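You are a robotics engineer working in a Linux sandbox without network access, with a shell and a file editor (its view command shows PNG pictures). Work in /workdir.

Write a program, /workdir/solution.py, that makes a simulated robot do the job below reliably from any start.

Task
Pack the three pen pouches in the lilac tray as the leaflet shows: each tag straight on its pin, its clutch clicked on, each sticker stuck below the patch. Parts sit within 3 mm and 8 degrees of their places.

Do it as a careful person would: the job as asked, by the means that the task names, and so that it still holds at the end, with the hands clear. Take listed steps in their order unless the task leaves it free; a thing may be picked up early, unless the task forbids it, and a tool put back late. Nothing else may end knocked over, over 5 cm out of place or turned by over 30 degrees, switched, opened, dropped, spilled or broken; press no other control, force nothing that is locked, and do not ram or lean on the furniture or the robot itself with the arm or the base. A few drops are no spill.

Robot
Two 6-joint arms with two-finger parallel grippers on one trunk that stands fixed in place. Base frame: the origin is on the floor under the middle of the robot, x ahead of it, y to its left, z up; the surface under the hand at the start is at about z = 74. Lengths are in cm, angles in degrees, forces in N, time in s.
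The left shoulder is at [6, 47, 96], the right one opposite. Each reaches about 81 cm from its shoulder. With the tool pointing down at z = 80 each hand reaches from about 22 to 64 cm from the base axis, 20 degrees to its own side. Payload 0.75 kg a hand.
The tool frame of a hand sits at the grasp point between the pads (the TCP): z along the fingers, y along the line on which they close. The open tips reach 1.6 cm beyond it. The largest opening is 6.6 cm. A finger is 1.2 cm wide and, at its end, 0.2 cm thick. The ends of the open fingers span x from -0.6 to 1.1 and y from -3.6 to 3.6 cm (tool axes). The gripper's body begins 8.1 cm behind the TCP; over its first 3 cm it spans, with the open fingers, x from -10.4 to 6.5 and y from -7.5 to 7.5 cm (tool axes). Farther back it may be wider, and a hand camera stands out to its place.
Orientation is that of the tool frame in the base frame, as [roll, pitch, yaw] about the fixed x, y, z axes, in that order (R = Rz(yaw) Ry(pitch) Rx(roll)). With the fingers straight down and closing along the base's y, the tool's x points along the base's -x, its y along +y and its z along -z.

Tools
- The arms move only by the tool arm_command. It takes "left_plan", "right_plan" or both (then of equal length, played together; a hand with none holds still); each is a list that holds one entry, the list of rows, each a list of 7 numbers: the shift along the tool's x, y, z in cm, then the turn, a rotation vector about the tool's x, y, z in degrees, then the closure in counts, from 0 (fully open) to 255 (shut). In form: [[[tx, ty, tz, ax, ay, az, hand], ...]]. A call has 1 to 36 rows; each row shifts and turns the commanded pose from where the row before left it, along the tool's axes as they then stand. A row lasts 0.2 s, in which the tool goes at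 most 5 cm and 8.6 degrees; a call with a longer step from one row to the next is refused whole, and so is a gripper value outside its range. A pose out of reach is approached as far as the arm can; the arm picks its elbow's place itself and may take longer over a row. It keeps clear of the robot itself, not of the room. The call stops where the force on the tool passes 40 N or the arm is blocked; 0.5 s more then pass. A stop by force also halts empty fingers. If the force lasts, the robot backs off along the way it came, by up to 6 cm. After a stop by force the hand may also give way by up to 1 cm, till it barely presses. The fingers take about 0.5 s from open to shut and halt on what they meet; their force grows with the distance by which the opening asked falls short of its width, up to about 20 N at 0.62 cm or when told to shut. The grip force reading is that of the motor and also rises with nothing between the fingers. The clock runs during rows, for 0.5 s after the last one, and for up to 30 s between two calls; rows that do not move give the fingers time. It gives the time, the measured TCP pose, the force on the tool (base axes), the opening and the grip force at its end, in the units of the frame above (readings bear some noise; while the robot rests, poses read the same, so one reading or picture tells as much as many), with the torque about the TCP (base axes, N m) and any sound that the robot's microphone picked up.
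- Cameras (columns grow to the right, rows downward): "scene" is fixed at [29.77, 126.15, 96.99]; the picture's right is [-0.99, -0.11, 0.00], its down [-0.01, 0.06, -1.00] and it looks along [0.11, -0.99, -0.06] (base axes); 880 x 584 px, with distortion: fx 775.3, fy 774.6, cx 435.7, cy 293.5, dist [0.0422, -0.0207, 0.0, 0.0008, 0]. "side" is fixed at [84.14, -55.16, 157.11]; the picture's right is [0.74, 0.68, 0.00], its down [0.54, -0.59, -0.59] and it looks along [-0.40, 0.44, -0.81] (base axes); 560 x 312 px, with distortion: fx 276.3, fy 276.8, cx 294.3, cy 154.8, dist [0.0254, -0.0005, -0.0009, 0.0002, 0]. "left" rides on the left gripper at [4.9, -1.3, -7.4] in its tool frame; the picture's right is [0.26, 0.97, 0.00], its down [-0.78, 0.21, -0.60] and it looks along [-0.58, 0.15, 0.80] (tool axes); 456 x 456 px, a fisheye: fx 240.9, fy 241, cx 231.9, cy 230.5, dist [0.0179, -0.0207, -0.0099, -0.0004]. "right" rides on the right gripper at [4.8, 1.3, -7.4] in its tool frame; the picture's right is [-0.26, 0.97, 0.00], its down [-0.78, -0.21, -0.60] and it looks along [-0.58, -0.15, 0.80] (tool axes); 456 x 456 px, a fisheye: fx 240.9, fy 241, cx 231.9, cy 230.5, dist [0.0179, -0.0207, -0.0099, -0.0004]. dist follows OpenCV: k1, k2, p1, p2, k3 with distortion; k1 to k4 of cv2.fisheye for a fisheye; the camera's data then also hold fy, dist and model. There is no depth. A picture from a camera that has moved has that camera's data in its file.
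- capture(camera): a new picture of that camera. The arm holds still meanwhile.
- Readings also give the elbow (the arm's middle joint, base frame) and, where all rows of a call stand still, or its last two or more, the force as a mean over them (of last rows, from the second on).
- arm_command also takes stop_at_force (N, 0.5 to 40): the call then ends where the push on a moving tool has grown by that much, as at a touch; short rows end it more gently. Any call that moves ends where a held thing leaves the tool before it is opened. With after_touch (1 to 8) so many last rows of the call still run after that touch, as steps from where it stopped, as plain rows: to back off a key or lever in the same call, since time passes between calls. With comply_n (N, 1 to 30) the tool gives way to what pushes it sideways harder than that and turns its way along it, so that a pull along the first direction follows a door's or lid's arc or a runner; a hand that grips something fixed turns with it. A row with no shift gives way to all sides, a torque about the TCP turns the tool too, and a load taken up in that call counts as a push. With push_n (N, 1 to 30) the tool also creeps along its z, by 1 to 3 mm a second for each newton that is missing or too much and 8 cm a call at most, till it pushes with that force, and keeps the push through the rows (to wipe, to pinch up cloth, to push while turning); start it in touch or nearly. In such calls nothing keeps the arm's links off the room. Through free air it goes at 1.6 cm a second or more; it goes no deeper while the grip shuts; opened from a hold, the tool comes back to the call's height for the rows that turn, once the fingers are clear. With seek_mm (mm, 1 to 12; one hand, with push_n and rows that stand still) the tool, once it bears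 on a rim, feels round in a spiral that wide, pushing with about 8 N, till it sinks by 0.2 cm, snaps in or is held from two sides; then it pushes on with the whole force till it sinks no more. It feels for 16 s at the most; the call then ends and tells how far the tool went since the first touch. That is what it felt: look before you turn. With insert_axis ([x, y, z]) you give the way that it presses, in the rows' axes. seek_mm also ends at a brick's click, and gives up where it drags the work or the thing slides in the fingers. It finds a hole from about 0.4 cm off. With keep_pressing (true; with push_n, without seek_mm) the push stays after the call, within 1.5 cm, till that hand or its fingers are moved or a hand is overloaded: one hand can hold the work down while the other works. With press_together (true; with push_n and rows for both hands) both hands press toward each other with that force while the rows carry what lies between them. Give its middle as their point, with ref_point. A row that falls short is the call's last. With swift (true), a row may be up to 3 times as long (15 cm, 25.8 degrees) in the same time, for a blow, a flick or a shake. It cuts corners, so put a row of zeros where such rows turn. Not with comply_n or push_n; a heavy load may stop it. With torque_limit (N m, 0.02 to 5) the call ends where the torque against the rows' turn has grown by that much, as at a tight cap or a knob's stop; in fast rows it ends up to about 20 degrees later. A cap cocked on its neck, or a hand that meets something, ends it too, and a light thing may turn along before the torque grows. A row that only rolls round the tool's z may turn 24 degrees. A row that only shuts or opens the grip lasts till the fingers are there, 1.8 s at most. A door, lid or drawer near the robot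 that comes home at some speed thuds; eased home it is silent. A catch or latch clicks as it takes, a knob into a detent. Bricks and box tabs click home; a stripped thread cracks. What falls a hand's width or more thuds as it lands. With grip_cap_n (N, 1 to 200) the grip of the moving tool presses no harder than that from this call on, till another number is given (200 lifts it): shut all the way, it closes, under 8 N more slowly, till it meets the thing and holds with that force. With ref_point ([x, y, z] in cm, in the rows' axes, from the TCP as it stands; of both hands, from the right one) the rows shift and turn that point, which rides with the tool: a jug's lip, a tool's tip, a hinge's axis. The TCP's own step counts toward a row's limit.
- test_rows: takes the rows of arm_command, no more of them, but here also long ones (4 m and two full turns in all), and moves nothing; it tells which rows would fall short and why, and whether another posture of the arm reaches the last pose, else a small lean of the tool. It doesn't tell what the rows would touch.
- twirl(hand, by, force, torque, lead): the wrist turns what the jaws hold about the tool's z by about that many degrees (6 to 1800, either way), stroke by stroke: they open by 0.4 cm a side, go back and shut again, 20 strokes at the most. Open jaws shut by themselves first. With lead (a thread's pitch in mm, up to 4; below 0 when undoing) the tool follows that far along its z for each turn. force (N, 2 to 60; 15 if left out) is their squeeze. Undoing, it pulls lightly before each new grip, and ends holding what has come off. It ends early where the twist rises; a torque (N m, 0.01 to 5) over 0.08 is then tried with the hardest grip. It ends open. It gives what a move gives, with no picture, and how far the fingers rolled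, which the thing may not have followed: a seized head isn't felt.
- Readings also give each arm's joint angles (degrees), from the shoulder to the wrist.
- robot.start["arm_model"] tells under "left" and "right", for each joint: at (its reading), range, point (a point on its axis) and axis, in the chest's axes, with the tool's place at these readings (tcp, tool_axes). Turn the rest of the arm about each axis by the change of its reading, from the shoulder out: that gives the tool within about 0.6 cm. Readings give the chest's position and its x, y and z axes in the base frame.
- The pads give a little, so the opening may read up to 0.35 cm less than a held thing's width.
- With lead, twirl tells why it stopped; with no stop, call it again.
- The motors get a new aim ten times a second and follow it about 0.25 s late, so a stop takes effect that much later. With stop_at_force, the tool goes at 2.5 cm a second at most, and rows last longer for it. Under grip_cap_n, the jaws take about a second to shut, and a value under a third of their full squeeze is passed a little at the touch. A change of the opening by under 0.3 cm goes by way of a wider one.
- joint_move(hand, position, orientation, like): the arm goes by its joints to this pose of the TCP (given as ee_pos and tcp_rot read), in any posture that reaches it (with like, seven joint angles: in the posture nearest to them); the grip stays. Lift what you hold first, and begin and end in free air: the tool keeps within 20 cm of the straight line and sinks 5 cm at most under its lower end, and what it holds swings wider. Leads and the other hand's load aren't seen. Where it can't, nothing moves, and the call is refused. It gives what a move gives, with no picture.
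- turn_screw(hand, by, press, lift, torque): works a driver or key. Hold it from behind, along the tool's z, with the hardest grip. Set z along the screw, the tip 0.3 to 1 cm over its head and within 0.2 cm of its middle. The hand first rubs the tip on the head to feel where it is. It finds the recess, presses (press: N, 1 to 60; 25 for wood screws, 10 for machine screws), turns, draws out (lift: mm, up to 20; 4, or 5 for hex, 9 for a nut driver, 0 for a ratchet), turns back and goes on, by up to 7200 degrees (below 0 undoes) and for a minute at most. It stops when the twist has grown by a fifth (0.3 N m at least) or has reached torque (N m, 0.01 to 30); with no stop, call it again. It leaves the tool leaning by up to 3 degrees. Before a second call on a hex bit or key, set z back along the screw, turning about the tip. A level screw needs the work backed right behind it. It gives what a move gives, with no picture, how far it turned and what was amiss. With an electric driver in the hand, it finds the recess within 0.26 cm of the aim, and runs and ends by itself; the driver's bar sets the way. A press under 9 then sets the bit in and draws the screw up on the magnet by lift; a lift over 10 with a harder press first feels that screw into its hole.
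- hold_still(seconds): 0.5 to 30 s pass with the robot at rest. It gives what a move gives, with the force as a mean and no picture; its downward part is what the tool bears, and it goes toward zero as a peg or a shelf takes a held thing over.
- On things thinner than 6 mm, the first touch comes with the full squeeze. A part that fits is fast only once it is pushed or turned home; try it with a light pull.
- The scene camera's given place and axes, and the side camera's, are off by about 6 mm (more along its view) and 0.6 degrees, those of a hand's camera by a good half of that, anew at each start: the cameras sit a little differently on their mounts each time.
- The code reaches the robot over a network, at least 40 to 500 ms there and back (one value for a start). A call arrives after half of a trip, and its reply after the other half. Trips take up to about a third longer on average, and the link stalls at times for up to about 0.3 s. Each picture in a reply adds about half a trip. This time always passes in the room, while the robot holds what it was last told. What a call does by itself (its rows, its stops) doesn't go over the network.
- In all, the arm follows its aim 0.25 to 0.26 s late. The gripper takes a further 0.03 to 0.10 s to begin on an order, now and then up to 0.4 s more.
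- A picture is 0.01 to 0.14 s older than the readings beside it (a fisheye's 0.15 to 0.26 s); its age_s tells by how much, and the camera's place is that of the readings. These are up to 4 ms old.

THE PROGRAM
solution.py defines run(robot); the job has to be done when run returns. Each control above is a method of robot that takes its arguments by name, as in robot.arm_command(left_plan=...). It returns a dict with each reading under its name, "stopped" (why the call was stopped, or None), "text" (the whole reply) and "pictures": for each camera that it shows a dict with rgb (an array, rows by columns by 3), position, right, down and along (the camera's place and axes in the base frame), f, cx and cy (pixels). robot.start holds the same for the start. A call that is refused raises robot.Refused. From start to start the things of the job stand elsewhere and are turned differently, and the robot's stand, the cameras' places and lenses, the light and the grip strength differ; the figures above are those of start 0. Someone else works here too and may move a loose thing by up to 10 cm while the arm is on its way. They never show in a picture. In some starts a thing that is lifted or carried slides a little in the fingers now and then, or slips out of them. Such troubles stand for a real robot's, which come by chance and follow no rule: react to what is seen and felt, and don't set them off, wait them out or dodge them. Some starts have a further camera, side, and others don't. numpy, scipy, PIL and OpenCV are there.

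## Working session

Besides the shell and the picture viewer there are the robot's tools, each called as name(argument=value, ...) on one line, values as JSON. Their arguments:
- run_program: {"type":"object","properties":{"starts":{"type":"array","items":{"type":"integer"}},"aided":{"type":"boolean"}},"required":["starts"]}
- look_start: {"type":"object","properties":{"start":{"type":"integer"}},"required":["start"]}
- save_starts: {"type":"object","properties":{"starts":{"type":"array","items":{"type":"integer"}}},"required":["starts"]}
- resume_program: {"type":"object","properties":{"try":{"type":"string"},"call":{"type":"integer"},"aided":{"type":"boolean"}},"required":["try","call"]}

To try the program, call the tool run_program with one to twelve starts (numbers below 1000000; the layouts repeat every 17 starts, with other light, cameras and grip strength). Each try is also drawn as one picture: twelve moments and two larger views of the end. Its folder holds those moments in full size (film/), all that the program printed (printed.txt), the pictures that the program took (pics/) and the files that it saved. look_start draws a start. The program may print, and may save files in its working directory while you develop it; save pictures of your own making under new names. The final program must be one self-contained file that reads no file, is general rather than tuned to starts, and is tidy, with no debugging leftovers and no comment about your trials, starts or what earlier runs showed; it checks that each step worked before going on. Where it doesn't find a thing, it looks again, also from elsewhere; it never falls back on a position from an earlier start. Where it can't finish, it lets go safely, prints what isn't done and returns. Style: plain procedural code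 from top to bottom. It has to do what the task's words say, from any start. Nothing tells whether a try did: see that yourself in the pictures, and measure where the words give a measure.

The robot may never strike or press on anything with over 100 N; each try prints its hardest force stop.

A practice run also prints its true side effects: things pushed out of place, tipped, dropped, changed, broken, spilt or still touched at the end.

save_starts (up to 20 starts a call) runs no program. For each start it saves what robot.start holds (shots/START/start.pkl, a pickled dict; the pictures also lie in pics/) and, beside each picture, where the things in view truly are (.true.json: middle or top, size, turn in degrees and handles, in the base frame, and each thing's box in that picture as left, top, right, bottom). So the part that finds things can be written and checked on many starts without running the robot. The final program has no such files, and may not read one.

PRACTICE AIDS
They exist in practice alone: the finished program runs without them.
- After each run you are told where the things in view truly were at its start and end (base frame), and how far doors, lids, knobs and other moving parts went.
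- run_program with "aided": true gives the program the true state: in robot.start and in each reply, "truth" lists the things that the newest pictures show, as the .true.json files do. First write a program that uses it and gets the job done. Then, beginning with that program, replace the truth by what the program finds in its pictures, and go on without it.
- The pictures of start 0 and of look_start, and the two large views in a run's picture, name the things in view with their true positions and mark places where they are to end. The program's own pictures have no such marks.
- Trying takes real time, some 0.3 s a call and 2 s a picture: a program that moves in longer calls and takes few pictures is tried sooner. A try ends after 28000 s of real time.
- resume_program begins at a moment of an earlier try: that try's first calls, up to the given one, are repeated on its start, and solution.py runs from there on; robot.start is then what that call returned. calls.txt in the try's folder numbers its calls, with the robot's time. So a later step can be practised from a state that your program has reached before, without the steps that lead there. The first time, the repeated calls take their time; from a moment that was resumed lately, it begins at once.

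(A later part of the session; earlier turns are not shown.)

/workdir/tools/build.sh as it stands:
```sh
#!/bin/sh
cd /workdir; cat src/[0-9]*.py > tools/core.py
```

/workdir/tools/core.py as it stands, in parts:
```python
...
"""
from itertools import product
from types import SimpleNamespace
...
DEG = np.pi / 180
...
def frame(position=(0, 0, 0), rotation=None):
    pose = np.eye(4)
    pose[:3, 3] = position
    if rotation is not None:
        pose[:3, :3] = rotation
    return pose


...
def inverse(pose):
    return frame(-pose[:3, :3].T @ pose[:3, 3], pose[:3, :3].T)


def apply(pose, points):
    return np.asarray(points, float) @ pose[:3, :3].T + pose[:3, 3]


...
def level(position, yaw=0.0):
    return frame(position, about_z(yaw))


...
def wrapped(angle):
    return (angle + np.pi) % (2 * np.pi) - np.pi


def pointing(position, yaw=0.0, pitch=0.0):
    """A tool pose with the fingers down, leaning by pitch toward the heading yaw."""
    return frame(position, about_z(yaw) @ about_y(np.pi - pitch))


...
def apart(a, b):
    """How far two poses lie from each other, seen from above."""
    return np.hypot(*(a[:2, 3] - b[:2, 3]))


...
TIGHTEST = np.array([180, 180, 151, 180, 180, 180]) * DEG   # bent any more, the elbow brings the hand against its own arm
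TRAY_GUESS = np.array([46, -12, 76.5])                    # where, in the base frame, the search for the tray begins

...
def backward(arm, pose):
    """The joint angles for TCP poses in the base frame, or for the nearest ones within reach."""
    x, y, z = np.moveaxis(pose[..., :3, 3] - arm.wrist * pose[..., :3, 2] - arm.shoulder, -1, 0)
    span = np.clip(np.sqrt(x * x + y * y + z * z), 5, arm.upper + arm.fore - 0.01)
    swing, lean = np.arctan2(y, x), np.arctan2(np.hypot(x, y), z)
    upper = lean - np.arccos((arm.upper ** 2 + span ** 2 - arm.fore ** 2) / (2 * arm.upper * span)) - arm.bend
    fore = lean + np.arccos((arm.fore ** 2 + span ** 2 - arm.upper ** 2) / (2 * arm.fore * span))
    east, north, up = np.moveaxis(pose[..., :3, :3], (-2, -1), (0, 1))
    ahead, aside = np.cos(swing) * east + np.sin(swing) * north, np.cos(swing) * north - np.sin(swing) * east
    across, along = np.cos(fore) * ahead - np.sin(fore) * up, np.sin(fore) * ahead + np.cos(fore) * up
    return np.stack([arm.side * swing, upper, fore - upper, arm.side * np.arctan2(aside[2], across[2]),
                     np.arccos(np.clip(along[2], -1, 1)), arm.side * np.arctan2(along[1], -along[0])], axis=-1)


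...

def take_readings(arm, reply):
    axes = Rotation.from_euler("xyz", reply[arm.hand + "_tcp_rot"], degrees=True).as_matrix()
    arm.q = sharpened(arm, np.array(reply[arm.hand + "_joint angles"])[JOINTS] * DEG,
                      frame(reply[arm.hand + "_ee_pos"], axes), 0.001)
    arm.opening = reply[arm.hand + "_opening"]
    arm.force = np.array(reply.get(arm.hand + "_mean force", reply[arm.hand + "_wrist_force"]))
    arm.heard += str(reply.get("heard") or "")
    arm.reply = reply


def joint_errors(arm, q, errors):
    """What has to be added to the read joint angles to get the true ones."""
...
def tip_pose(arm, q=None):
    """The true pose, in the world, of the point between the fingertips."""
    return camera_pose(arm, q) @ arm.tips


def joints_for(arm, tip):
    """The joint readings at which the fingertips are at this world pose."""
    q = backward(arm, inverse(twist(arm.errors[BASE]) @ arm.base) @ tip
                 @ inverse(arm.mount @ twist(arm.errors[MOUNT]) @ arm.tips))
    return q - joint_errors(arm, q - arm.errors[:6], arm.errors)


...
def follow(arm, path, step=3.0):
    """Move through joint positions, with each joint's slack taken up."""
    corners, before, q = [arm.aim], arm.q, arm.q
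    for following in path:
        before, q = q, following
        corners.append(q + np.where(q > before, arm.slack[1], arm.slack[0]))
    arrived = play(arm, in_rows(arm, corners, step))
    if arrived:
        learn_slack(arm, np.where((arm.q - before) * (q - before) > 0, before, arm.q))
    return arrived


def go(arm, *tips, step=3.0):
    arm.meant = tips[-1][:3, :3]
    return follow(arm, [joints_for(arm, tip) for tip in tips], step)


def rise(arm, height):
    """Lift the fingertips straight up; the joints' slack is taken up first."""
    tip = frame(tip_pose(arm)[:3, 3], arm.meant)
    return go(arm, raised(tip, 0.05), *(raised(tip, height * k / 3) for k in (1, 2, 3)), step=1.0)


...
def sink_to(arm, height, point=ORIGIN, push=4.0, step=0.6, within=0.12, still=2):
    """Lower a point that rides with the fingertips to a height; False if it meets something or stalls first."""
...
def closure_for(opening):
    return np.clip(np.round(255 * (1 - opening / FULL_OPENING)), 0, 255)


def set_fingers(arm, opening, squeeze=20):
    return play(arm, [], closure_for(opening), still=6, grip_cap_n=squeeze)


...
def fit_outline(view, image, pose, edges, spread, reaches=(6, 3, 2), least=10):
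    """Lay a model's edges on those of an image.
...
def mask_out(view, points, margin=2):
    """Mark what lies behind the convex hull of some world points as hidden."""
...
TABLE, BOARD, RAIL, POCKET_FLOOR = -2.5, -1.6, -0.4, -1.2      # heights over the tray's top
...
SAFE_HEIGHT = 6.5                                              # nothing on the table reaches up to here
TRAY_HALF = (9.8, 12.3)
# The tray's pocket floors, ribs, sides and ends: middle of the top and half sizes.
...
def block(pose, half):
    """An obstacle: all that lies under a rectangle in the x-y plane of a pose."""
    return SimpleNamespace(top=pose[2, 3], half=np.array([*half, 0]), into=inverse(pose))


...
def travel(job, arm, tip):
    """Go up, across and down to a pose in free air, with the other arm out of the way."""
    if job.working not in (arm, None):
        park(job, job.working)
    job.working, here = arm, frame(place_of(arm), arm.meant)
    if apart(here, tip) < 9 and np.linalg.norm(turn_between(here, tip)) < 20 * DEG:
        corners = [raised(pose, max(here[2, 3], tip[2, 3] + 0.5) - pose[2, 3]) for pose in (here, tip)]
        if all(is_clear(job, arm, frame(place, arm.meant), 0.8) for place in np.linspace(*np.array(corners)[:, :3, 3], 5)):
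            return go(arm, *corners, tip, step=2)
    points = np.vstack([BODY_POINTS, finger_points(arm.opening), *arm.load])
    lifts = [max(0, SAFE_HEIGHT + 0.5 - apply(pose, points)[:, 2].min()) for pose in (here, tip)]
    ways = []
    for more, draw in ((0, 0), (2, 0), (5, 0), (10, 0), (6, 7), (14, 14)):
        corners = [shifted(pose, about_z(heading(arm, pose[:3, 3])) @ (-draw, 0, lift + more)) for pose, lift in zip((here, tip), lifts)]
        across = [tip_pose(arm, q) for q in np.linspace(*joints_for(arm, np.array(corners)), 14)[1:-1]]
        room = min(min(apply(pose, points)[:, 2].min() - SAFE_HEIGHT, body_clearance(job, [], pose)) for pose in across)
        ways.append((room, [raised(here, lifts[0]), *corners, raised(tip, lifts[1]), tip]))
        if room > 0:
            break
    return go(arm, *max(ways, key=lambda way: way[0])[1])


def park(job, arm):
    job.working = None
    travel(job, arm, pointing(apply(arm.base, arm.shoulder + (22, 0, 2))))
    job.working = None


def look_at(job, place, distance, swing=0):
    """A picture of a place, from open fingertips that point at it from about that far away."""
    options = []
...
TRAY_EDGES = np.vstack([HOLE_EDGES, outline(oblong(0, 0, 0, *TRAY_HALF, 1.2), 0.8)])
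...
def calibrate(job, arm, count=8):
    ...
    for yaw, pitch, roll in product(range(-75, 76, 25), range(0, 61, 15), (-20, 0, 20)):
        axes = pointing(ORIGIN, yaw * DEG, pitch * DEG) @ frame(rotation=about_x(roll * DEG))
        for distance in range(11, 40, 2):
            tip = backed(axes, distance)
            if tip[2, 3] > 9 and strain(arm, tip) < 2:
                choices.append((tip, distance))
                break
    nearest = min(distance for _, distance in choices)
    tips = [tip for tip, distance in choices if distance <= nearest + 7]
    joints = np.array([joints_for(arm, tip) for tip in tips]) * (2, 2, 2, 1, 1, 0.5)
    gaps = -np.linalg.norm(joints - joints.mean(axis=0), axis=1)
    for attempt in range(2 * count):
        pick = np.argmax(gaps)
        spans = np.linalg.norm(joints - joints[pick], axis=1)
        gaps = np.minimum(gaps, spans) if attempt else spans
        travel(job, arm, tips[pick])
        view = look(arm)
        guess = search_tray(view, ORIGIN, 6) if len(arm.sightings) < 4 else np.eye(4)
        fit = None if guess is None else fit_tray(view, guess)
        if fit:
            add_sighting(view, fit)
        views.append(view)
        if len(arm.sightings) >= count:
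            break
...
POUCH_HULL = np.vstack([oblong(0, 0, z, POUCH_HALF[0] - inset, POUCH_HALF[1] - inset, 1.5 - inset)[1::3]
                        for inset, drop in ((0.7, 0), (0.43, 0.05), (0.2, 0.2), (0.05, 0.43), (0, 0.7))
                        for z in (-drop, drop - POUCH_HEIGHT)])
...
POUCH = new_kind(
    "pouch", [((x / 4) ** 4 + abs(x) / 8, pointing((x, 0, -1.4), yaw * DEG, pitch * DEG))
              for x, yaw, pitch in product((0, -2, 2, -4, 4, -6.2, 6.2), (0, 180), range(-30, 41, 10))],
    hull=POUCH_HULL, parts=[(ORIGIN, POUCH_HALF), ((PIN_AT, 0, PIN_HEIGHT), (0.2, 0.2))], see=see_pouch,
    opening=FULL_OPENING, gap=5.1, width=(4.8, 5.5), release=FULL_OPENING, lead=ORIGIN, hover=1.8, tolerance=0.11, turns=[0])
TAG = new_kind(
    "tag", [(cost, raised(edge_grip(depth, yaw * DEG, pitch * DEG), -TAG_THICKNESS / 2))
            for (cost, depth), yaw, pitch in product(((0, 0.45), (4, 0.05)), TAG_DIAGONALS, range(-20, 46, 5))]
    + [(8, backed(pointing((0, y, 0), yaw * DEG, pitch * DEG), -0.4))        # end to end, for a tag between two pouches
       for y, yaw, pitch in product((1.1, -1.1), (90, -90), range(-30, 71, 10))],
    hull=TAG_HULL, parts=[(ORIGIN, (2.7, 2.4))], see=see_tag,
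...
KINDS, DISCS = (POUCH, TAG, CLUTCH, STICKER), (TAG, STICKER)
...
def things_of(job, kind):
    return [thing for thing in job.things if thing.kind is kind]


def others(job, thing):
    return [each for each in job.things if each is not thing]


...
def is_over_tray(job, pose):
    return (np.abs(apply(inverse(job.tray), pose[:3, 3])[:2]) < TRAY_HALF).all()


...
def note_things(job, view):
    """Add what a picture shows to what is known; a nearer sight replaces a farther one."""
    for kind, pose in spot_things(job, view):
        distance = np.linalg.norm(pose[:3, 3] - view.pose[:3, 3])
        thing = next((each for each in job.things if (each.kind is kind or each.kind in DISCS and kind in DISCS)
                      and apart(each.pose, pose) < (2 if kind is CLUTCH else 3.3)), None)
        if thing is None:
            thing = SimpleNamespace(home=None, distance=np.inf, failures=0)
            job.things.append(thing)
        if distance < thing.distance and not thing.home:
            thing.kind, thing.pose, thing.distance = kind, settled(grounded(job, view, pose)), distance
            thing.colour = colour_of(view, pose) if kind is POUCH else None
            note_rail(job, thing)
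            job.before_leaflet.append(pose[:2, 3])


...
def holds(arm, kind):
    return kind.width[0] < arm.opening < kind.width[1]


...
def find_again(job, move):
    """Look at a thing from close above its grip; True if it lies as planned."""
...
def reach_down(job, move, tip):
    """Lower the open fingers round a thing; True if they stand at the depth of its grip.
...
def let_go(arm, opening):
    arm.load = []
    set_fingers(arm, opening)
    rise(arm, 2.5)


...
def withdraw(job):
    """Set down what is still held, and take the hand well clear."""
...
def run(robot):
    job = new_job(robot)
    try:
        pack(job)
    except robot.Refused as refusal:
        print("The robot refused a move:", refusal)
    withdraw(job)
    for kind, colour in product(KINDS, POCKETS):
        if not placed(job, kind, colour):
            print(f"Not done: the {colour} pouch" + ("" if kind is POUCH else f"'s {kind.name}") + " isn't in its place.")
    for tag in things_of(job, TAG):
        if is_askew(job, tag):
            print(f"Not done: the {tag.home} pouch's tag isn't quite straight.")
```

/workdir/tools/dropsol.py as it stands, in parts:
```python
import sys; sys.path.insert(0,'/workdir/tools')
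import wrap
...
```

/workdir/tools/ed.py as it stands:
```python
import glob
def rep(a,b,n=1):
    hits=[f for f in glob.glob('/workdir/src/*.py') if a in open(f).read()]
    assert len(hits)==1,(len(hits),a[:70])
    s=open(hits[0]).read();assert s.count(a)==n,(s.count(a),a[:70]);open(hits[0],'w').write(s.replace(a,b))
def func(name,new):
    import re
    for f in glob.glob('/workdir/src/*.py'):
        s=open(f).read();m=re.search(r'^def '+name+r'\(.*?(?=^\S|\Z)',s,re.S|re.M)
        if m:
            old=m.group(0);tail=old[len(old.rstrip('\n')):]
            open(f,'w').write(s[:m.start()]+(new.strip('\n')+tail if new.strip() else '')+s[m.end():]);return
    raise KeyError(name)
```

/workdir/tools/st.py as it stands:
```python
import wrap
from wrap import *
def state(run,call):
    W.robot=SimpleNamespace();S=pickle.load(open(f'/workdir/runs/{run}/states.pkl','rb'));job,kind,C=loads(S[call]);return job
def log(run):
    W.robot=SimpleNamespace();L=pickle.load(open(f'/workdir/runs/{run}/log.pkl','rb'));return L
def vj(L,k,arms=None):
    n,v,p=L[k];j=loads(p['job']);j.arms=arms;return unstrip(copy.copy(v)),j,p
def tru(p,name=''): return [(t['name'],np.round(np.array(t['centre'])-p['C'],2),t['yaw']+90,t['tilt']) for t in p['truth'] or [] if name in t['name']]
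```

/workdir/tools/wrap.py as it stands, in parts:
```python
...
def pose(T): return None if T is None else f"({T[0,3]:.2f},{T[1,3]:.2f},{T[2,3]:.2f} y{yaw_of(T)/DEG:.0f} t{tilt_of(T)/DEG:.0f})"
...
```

```bash
cd /workdir; cat > /tmp/e4.py <<'E'
import sys; sys.path.insert(0,'/workdir/tools')
from ed import *
rep("5, arm.upper + arm.fore - 0.01)","5, (arm.upper + arm.fore) * np.cos(STRAIGHTEST / 2))")
rep("TRAY_GUESS = ","STRAIGHTEST = 16 * DEG                                    # bent any less, the elbow locks\nTRAY_GUESS = ")
rep('''        take_readings(arm, reply)
        if reply["stopped"]:
            break
    arm.closure = closures[-1]
    if reply["stopped"]:
        arm.aim = arm.q.copy()
    elif len(aims):
        arm.aim = np.array(aims[-1])
    return not reply["stopped"]
''','''        take_readings(arm, reply)
        stopped = reply["stopped"] or any("out of reach" in name for name in reply)
        if stopped:
            break
    arm.closure = closures[-1]
    if stopped:
        arm.aim = arm.q.copy()
    elif len(aims):
        arm.aim = np.array(aims[-1])
    return not stopped
''')
rep('''    for following in path:
        before, q = q, following
''','''    for following in np.clip(path, arm.limits[0] + 0.5 * DEG, arm.limits[1] - 0.5 * DEG):
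        before, q = q, following
''')
rep('''    return go(arm, *max(ways, key=lambda way: way[0])[1])
''','''    arrived = go(arm, *max(ways, key=lambda way: way[0])[1])
    if not arrived:
        follow(arm, [arm.q + RECOIL], 1.5)
    return arrived
''')
rep('''    """Go up, across and down to a pose in free air, with the other arm out of the way."""''','''    """Go up, across and down to a pose in free air, with the other arm out of the way; a stopped arm draws up and back."""''')
func('park','''def park(job, arm):
    for _ in range(4):
        job.working = arm
        if travel(job, arm, pointing(apply(arm.base, arm.shoulder + (22, 0, 2)))):
            job.working = None
            return
    raise RuntimeError(f"the {arm.hand} arm can't get clear")
''')
rep('''TRAY_HALF = (9.8, 12.3)''','''RECOIL = np.array([0, -9, 6, 0, 0, 0]) * DEG
TRAY_HALF = (9.8, 12.3)''')
rep('''    tips = [tip for tip, distance in choices if distance <= nearest + 7]
    joints = np.array([joints_for(arm, tip) for tip in tips]) * (2, 2, 2, 1, 1, 0.5)
''','''    postures = np.array([joints_for(arm, tip) for tip, distance in choices if distance <= nearest + 7])
    joints = postures * (2, 2, 2, 1, 1, 0.5)
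''')
rep("travel(job, arm, tips[pick])","travel(job, arm, tip_pose(arm, postures[pick]))")
func('note_rail','''def is_on_rail(job, thing):
    """The tags and the stickers start out on narrow rails, with their rims free on both sides."""
    return (thing.kind in DISCS and abs(thing.pose[2, 3] - RAIL) < 0.7 and thing.pose[2, 2] > 0.99
            and not is_over_tray(job, thing.pose))


def note_rail(job, thing):
    if is_on_rail(job, thing):
        rail = level((*thing.pose[:2, 3], RAIL))
        job.rails = [each for each in job.rails if apart(inverse(each.into), rail) > 3.3]
        job.rails.append(block(rail, (3.5, 1.3 if thing.kind is TAG else 1.0)))
''')
func('pick','''def clear_of_rail(tag, tip):
    """A grip on a tag, turned a little where the fingers' corners would pinch the rail under it as well."""
    slant = wrapped(2 * np.arctan2(-tip[0, 1], tip[1, 1])) / 2
    excess = np.clip(slant - np.clip(slant, -48.5 * DEG, 48.5 * DEG), -7 * DEG, 7 * DEG)
    return level(tag.pose[:3, 3], -excess) @ frame(-tag.pose[:3, 3]) @ tip


def pick(job, move):
    """Take a thing up; the answer is its pose in the fingertips' frame, or None.  What feels heavy is set down again."""
    arm, thing, kind = move.arm, move.thing, move.thing.kind
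    if arm.closure != closure_for(kind.opening):
        set_fingers(arm, kind.opening)
    if not find_again(job, move):
        return None
    tip = move.start @ move.grip
    if kind is TAG and is_on_rail(job, thing):
        tip = clear_of_rail(thing, tip)
    if reach_down(job, move, tip):
        for squeeze in (7, 20) if kind is TAG else (20,):
            set_fingers(arm, 0, squeeze)
    held = frame(apply(inverse(tip_pose(arm)), tip[:3, 3]) * (1, 0, 1)) @ inverse(move.grip)
    if arm.closure == 255 and holds(arm, kind):
        if rise(arm, 2.5) and holds(arm, kind) and arm.force[2] > -12:
            job.things = others(job, thing)
            return held
        sink_to(arm, tip[2, 3] + 0.3, push=3)
    thing.failures += 1
    job.mishaps.append((arm, tip))
    let_go(arm, kind.opening)
    return None
''')
rep('''    except robot.Refused as refusal:
        print("The robot refused a move:", refusal)
    withdraw(job)
''','''    except (robot.Refused, RuntimeError) as trouble:
        print("The work had to stop:", trouble)
    with suppress(robot.Refused, RuntimeError):
        withdraw(job)
''')
rep("from itertools import product","from contextlib import suppress\nfrom itertools import product")
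E
python3 /tmp/e4.py; sh tools/build.sh; cd tools; cat > t47.py <<'E'
# tray fits at slipped guesses in close views
from st import *
import sys
for run in sys.argv[1:]:
    L=log(run)
    for k,(n,v,p) in enumerate(L):
        if n not in('deliver','check') or k%2: continue
        v,j,p=vj(L,k)
        for pouch in things_of(j,POUCH): mask_out(v,apply(pouch.pose,POUCH_HULL))
        out=[]
        for slip in (0,1.8,-1.8,3.6,-3.6):
            f=fit_outline(v,v.grey,j.tray@frame((slip,0,0)),TRAY_EDGES,[0.5,0.5,0.1,0.003,0.003,0.03],(5,3,2));out.append(f'{f.good.sum()}/{f.share:.2f}')
        print(run,k,n,sum(1 for t in j.things if t.home),' '.join(out))
E
python3 t47.py 053_start208 053_start204 | head -70
```

```text
053_start208 30 deliver 0 0/0.00 0/0.00 0/0.00 0/0.00 0/0.00
053_start208 32 deliver 0 123/0.62 95/0.47 83/0.43 95/0.47 76/0.42
053_start208 34 deliver 0 77/0.75 80/0.73 70/0.67 84/0.74 56/0.64
053_start208 38 check 1 154/0.96 121/0.78 120/0.83 106/0.71 108/0.79
053_start208 40 deliver 2 44/0.67 44/0.63 45/0.70 48/0.66 37/0.69
053_start208 60 deliver 6 30/0.91 28/0.67 24/0.89 26/0.58 20/0.91
053_start208 62 deliver 6 36/0.95 31/0.65 32/0.94 34/0.62 26/0.93
053_start208 68 deliver 8 43/0.93 40/0.71 37/0.93 36/0.62 32/0.91
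053_start208 70 check 9 107/0.96 93/0.65 82/0.90 89/0.57 70/0.91
053_start208 88 check 12 74/0.94 64/0.67 60/0.92 58/0.53 51/0.93
053_start208 90 check 12 99/0.99 90/0.66 75/0.91 86/0.57 60/0.94
053_start208 92 check 12 119/0.97 79/0.64 83/0.62 68/0.55 74/0.53
053_start208 94 check 12 106/0.98 68/0.69 71/0.61 62/0.61 66/0.51
053_start208 96 check 12 62/0.85 58/0.66 47/0.80 58/0.59 35/0.73
053_start204 28 deliver 0 73/0.78 73/0.74 61/0.67 75/0.74 48/0.63
053_start204 30 deliver 0 84/0.78 86/0.77 74/0.71 86/0.75 58/0.62
053_start204 32 check 0 137/0.98 119/0.79 120/0.94 110/0.70 111/0.95
053_start204 34 deliver 1 88/0.57 80/0.51 72/0.51 77/0.46 62/0.49
053_start204 40 check 2 96/0.96 79/0.75 77/0.90 75/0.69 69/0.93
053_start204 42 deliver 3 63/0.89 63/0.66 44/0.85 63/0.56 35/0.88
053_start204 44 deliver 3 71/0.85 60/0.59 48/0.84 60/0.52 41/0.91
053_start204 46 check 3 90/1.00 65/0.61 55/0.92 68/0.56 43/0.90
053_start204 48 deliver 4 107/0.87 46/0.30 79/0.84 40/0.24 69/0.91
053_start204 50 check 4 142/0.95 115/0.67 103/0.87 106/0.58 85/0.86
053_start204 52 deliver 5 53/0.90 44/0.54 31/0.82 45/0.49 29/0.91
053_start204 54 check 5 101/1.00 28/0.24 65/0.93 74/0.57 56/0.95
053_start204 56 deliver 6 64/0.89 46/0.51 30/0.68 49/0.46 19/0.66
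053_start204 58 deliver 7 110/0.94 98/0.73 89/0.91 102/0.69 79/0.91
053_start204 60 deliver 8 73/1.00 64/0.85 62/0.94 56/0.73 57/0.95
053_start204 62 check 9 166/0.94 128/0.67 117/0.84 115/0.62 101/0.85
053_start204 76 check 12 113/0.96 86/0.70 84/0.89 76/0.58 73/0.89
053_start204 78 check 12 125/0.99 104/0.69 91/0.94 107/0.66 74/0.94
053_start204 80 check 12 176/0.99 124/0.76 133/0.74 111/0.73 122/0.67
```

```bash
cd /workdir; wc -l src/*.py; cat src/70_kinds.py src/75_scene.py
```

```text
   21 src/00_head.py
   86 src/10_frames.py
  135 src/20_arm.py
  135 src/30_motion.py
   87 src/40_camera.py
   95 src/45_edges.py
   54 src/48_fingers.py
  157 src/49_room.py
  108 src/50_tray.py
  261 src/60_things.py
   48 src/70_kinds.py
  138 src/75_scene.py
  168 src/80_plan.py
  344 src/85_handle.py
 1837 total
# ---------------------------------------------------------------- how each kind of thing is handled

def edge_grip(depth, yaw, pitch):
    """Fingertips that reach depth below the middle of a thin thing and meet its edge squarely."""
    lean = abs(pitch)
    behind, ahead = np.array((11, 20) if pitch >= 0 else (20, 11)) * DEG
    first = -depth * np.tan(lean + behind)
    last = min(depth / np.tan(lean + 1e-3), 0.98 / np.cos(lean) - depth * np.tan(lean - ahead))
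    along = np.sign(pitch) * (0.49 * np.cos(lean) - (first + last) / 2)
    return level(ORIGIN, yaw) @ pointing((along, 0, 0.49 * np.sin(lean) - depth), 0, pitch)


def new_kind(name, grips, **facts):
    """hull, parts: its shape; grips: cost and fingertip pose in its frame; opening, gap, release: how far apart the fingers
    are before, in and after the grip; width: the readings that count as a hold; lead: the point that is aimed; hover: the height for aiming; tolerance: how well it is aimed."""
    return SimpleNamespace(name=name, grip_costs=np.array([cost for cost, _ in grips]),
                           grips=np.array([grip for _, grip in grips]), **facts)


TAG_DIAGONALS = (51.3, -51.3, 128.7, -128.7)              # the headings at which the pads meet two leaves' tips squarely
POUCH = new_kind(
    "pouch", [((x / 4) ** 4 + abs(x) / 8, pointing((x, 0, -1.4), yaw * DEG, pitch * DEG))
              for x, yaw, pitch in product((0, -2, 2, -4, 4, -6.2, 6.2), (0, 180), range(-30, 41, 10))],
    hull=POUCH_HULL, parts=[(ORIGIN, POUCH_HALF), ((PIN_AT, 0, PIN_HEIGHT), (0.2, 0.2))], see=see_pouch,
    opening=FULL_OPENING, gap=5.1, width=(4.8, 5.5), release=FULL_OPENING, lead=ORIGIN, hover=1.8, tolerance=0.11, turns=[0])
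TAG = new_kind(
    "tag", [(cost, raised(edge_grip(depth, yaw * DEG, pitch * DEG), -TAG_THICKNESS / 2))
            for (cost, depth), yaw, pitch in product(((0, 0.45), (4, 0.05)), TAG_DIAGONALS, range(-20, 46, 5))]
    + [(8, backed(pointing((0, y, 0), yaw * DEG, pitch * DEG), -0.4))        # end to end, for a tag between two pouches
       for y, yaw, pitch in product((1.1, -1.1), (90, -90), range(-30, 71, 10))],
    hull=TAG_HULL, parts=[(ORIGIN, (2.7, 2.4))], see=see_tag,
    opening=FULL_OPENING, gap=5.8, width=(5.15, 6.15), release=FULL_OPENING, lead=np.array([HOLE_AT, 0, 0]), hover=1.5, tolerance=0.06, turns=[0])
CLUTCH = new_kind(
    "clutch", [(0, backed(pointing(ORIGIN, 0, pitch * DEG), -0.12)) for pitch in (*range(-180, 180, 10), 35, 45)]
    + [(3, frame(rotation=about_x(roll * DEG)) @ backed(pointing(ORIGIN), -0.12)) for roll in (90, -90)],
    hull=CLUTCH_HULL, parts=[((0, 0, 0.7), (0.8, 0.8))], see=see_clutch,
    opening=2.7, gap=1.4, width=(1.1, 1.65), release=2.7, lead=FOOT, hover=1.4, tolerance=0.045, turns=range(0, 360, 15))
STICKER = new_kind(
    "sticker", [((np.sin(yaw * DEG) / 0.6) ** 2, raised(edge_grip(0.13, yaw * DEG, pitch * DEG), -STICKER_THICKNESS / 2))
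                for yaw, pitch in product(range(-180, 180, 10), range(-20, 46, 5))],
    hull=STICKER_HULL, parts=[(ORIGIN, (1.7, 1.7))], see=see_sticker,
    opening=4.2, gap=3.25, width=(2.95, 3.5), release=3.75, lead=ORIGIN, hover=0.9, tolerance=0.07, turns=[0])
PINCH = new_kind("pinch", [(0, shifted(edge_grip(0.5, 0, pitch * DEG), (3.4, 0, 0.05))) for pitch in range(0, 46, 5)])
KINDS, DISCS = (POUCH, TAG, CLUTCH, STICKER), (TAG, STICKER)
MOUNTS = {"tag": level((PIN_AT - HOLE_AT, 0, TAG_THICKNESS)), "clutch": level((PIN_AT, 0, TAG_THICKNESS - FOOT[2])),
          "sticker": level((STICKER_AT, 0, STICKER_THICKNESS))}


# ---------------------------------------------------------------- what is known to lie where

def new_job(robot):
    arms = {hand: new_arm(robot, hand) for hand in HANDS}
    return SimpleNamespace(arms=arms, working=arms["left"], tray=np.eye(4), rails=[], things=[], hint=ORIGIN, searches=0,
                           mishaps=[], before_leaflet=[ORIGIN[:2]])


def things_of(job, kind):
    return [thing for thing in job.things if thing.kind is kind]


def others(job, thing):
    return [each for each in job.things if each is not thing]


def placed(job, kind, colour):
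    """The thing of this kind that has been seen in its place on or as the pouch of this colour, or None."""
    return next((thing for thing in things_of(job, kind) if thing.home == colour), None)


def goal_of(job, kind, colour):
    if kind is POUCH:
        return job.tray @ frame((0, POCKETS[colour], POCKET_FLOOR + POUCH_HEIGHT))
    return placed(job, POUCH, colour).pose @ MOUNTS[kind.name]


def is_over_tray(job, pose):
    return (np.abs(apply(inverse(job.tray), pose[:3, 3])[:2]) < TRAY_HALF).all()


def settled(pose):
    """A measured pose, made level where it nearly is."""
    return level(pose[:3, 3], yaw_of(pose)) if tilt_of(pose) < 5 * DEG else pose


def forget(job, thing, place):
    job.things, job.hint = others(job, thing), place


def grounded(job, view, pose):
    """A flat thing's pose; where it seems to lie a little under the ground, it is moved up along the line of sight."""
    ground = heights(blocks_of(job, []), pose[:3, 3]) + TAG_THICKNESS
    if not 0 < ground - pose[2, 3] < 0.8:
        return pose
    return frame(on_level(view, project(view, pose[:3, 3]), ground), pose[:3, :3])


def note_things(job, view):
    """Add what a picture shows to what is known; a nearer sight replaces a farther one."""
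    for kind, pose in spot_things(job, view):
        distance = np.linalg.norm(pose[:3, 3] - view.pose[:3, 3])
        thing = next((each for each in job.things if (each.kind is kind or each.kind in DISCS and kind in DISCS)
                      and apart(each.pose, pose) < (2 if kind is CLUTCH else 3.3)), None)
        if thing is None:
            thing = SimpleNamespace(home=None, distance=np.inf, failures=0)
            job.things.append(thing)
        if distance < thing.distance and not thing.home:
            thing.kind, thing.pose, thing.distance = kind, settled(grounded(job, view, pose)), distance
            thing.colour = colour_of(view, pose) if kind is POUCH else None
            note_rail(job, thing)
            job.before_leaflet.append(pose[:2, 3])


def all_known(job, kind):
    things = things_of(job, kind)
    return len({thing.colour for thing in things} if kind is POUCH else things) >= len(POCKETS)


def search(job, kinds):
    """Look over the table, starting where something was last missed, till all things of these kinds are known.

    Each search looks from other angles than the one before.
    """
    places = [np.array([x, y, BOARD]) for x in (-8, 10) for y in (-40, -22, 0, 22, 40)]
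    swing, job.searches = (0, 25, -25)[job.searches % 3], job.searches + 1
    place = np.r_[np.clip(job.hint[:2], *WORK_AREA), BOARD]
    if POUCH not in kinds:
        note_things(job, look_at(job, place, 7, -swing))
    while not all(all_known(job, kind) for kind in kinds):
        note_things(job, look_at(job, place, 13, swing))
        if not places:
            break
        place = places.pop(int(np.argmin([np.linalg.norm(each - job.hint) + np.linalg.norm(each - place) for each in places])))


def look_closely(job, kind):
    """Measure each loose thing of a kind anew from near by."""
    for thing in things_of(job, kind):
        pose = None if thing.home else kind.see(job, look_at(job, thing.pose[:3, 3], 5), thing.pose)
        if pose is not None:
            thing.pose, thing.distance = settled(pose), 0


def is_on_rail(job, thing):
    """The tags and the stickers start out on narrow rails, with their rims free on both sides."""
    return (thing.kind in DISCS and abs(thing.pose[2, 3] - RAIL) < 0.7 and thing.pose[2, 2] > 0.99
            and not is_over_tray(job, thing.pose))


def note_rail(job, thing):
    if is_on_rail(job, thing):
        rail = level((*thing.pose[:2, 3], RAIL))
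        job.rails = [each for each in job.rails if apart(inverse(each.into), rail) > 3.3]
        job.rails.append(block(rail, (3.5, 1.3 if thing.kind is TAG else 1.0)))


def sight_tray(job, view):
    """Measure the tray anew, as it may have been moved; the answer is the move, or None if it isn't made out."""
    view = altered(view, clear=view.clear.copy())
    for pouch in things_of(job, POUCH):
        mask_out(view, apply(pouch.pose, POUCH_HULL))
    fit = fit_outline(view, view.grey, job.tray, TRAY_EDGES, [0.5, 0.5, 0.1, 0.003, 0.003, 0.03], (5, 3, 2))
    if fit.share < 0.7 or fit.good.sum() < 30:
        guess = search_tray(view, job.tray[:3, 3], 12)
        fit = None if guess is None else fit_tray(view, guess)
    if fit is None:
        return None
    move = settled(fit.pose) @ inverse(job.tray)
    job.tray = move @ job.tray
    for thing in job.things:
        if thing.home:
            thing.pose = move @ thing.pose
    return move


def sight_pouch(job, view, pouch):
    """Measure a packed pouch anew by its patch; the answer is its move, or None if the patch isn't made out."""
    pose = fit_patch(view, pouch.pose)
    if pose is None:
        return None
    move = settled(pose) @ inverse(pouch.pose)
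    for thing in job.things:
        if thing.home == pouch.home:
            thing.pose = move @ thing.pose
    return move
```

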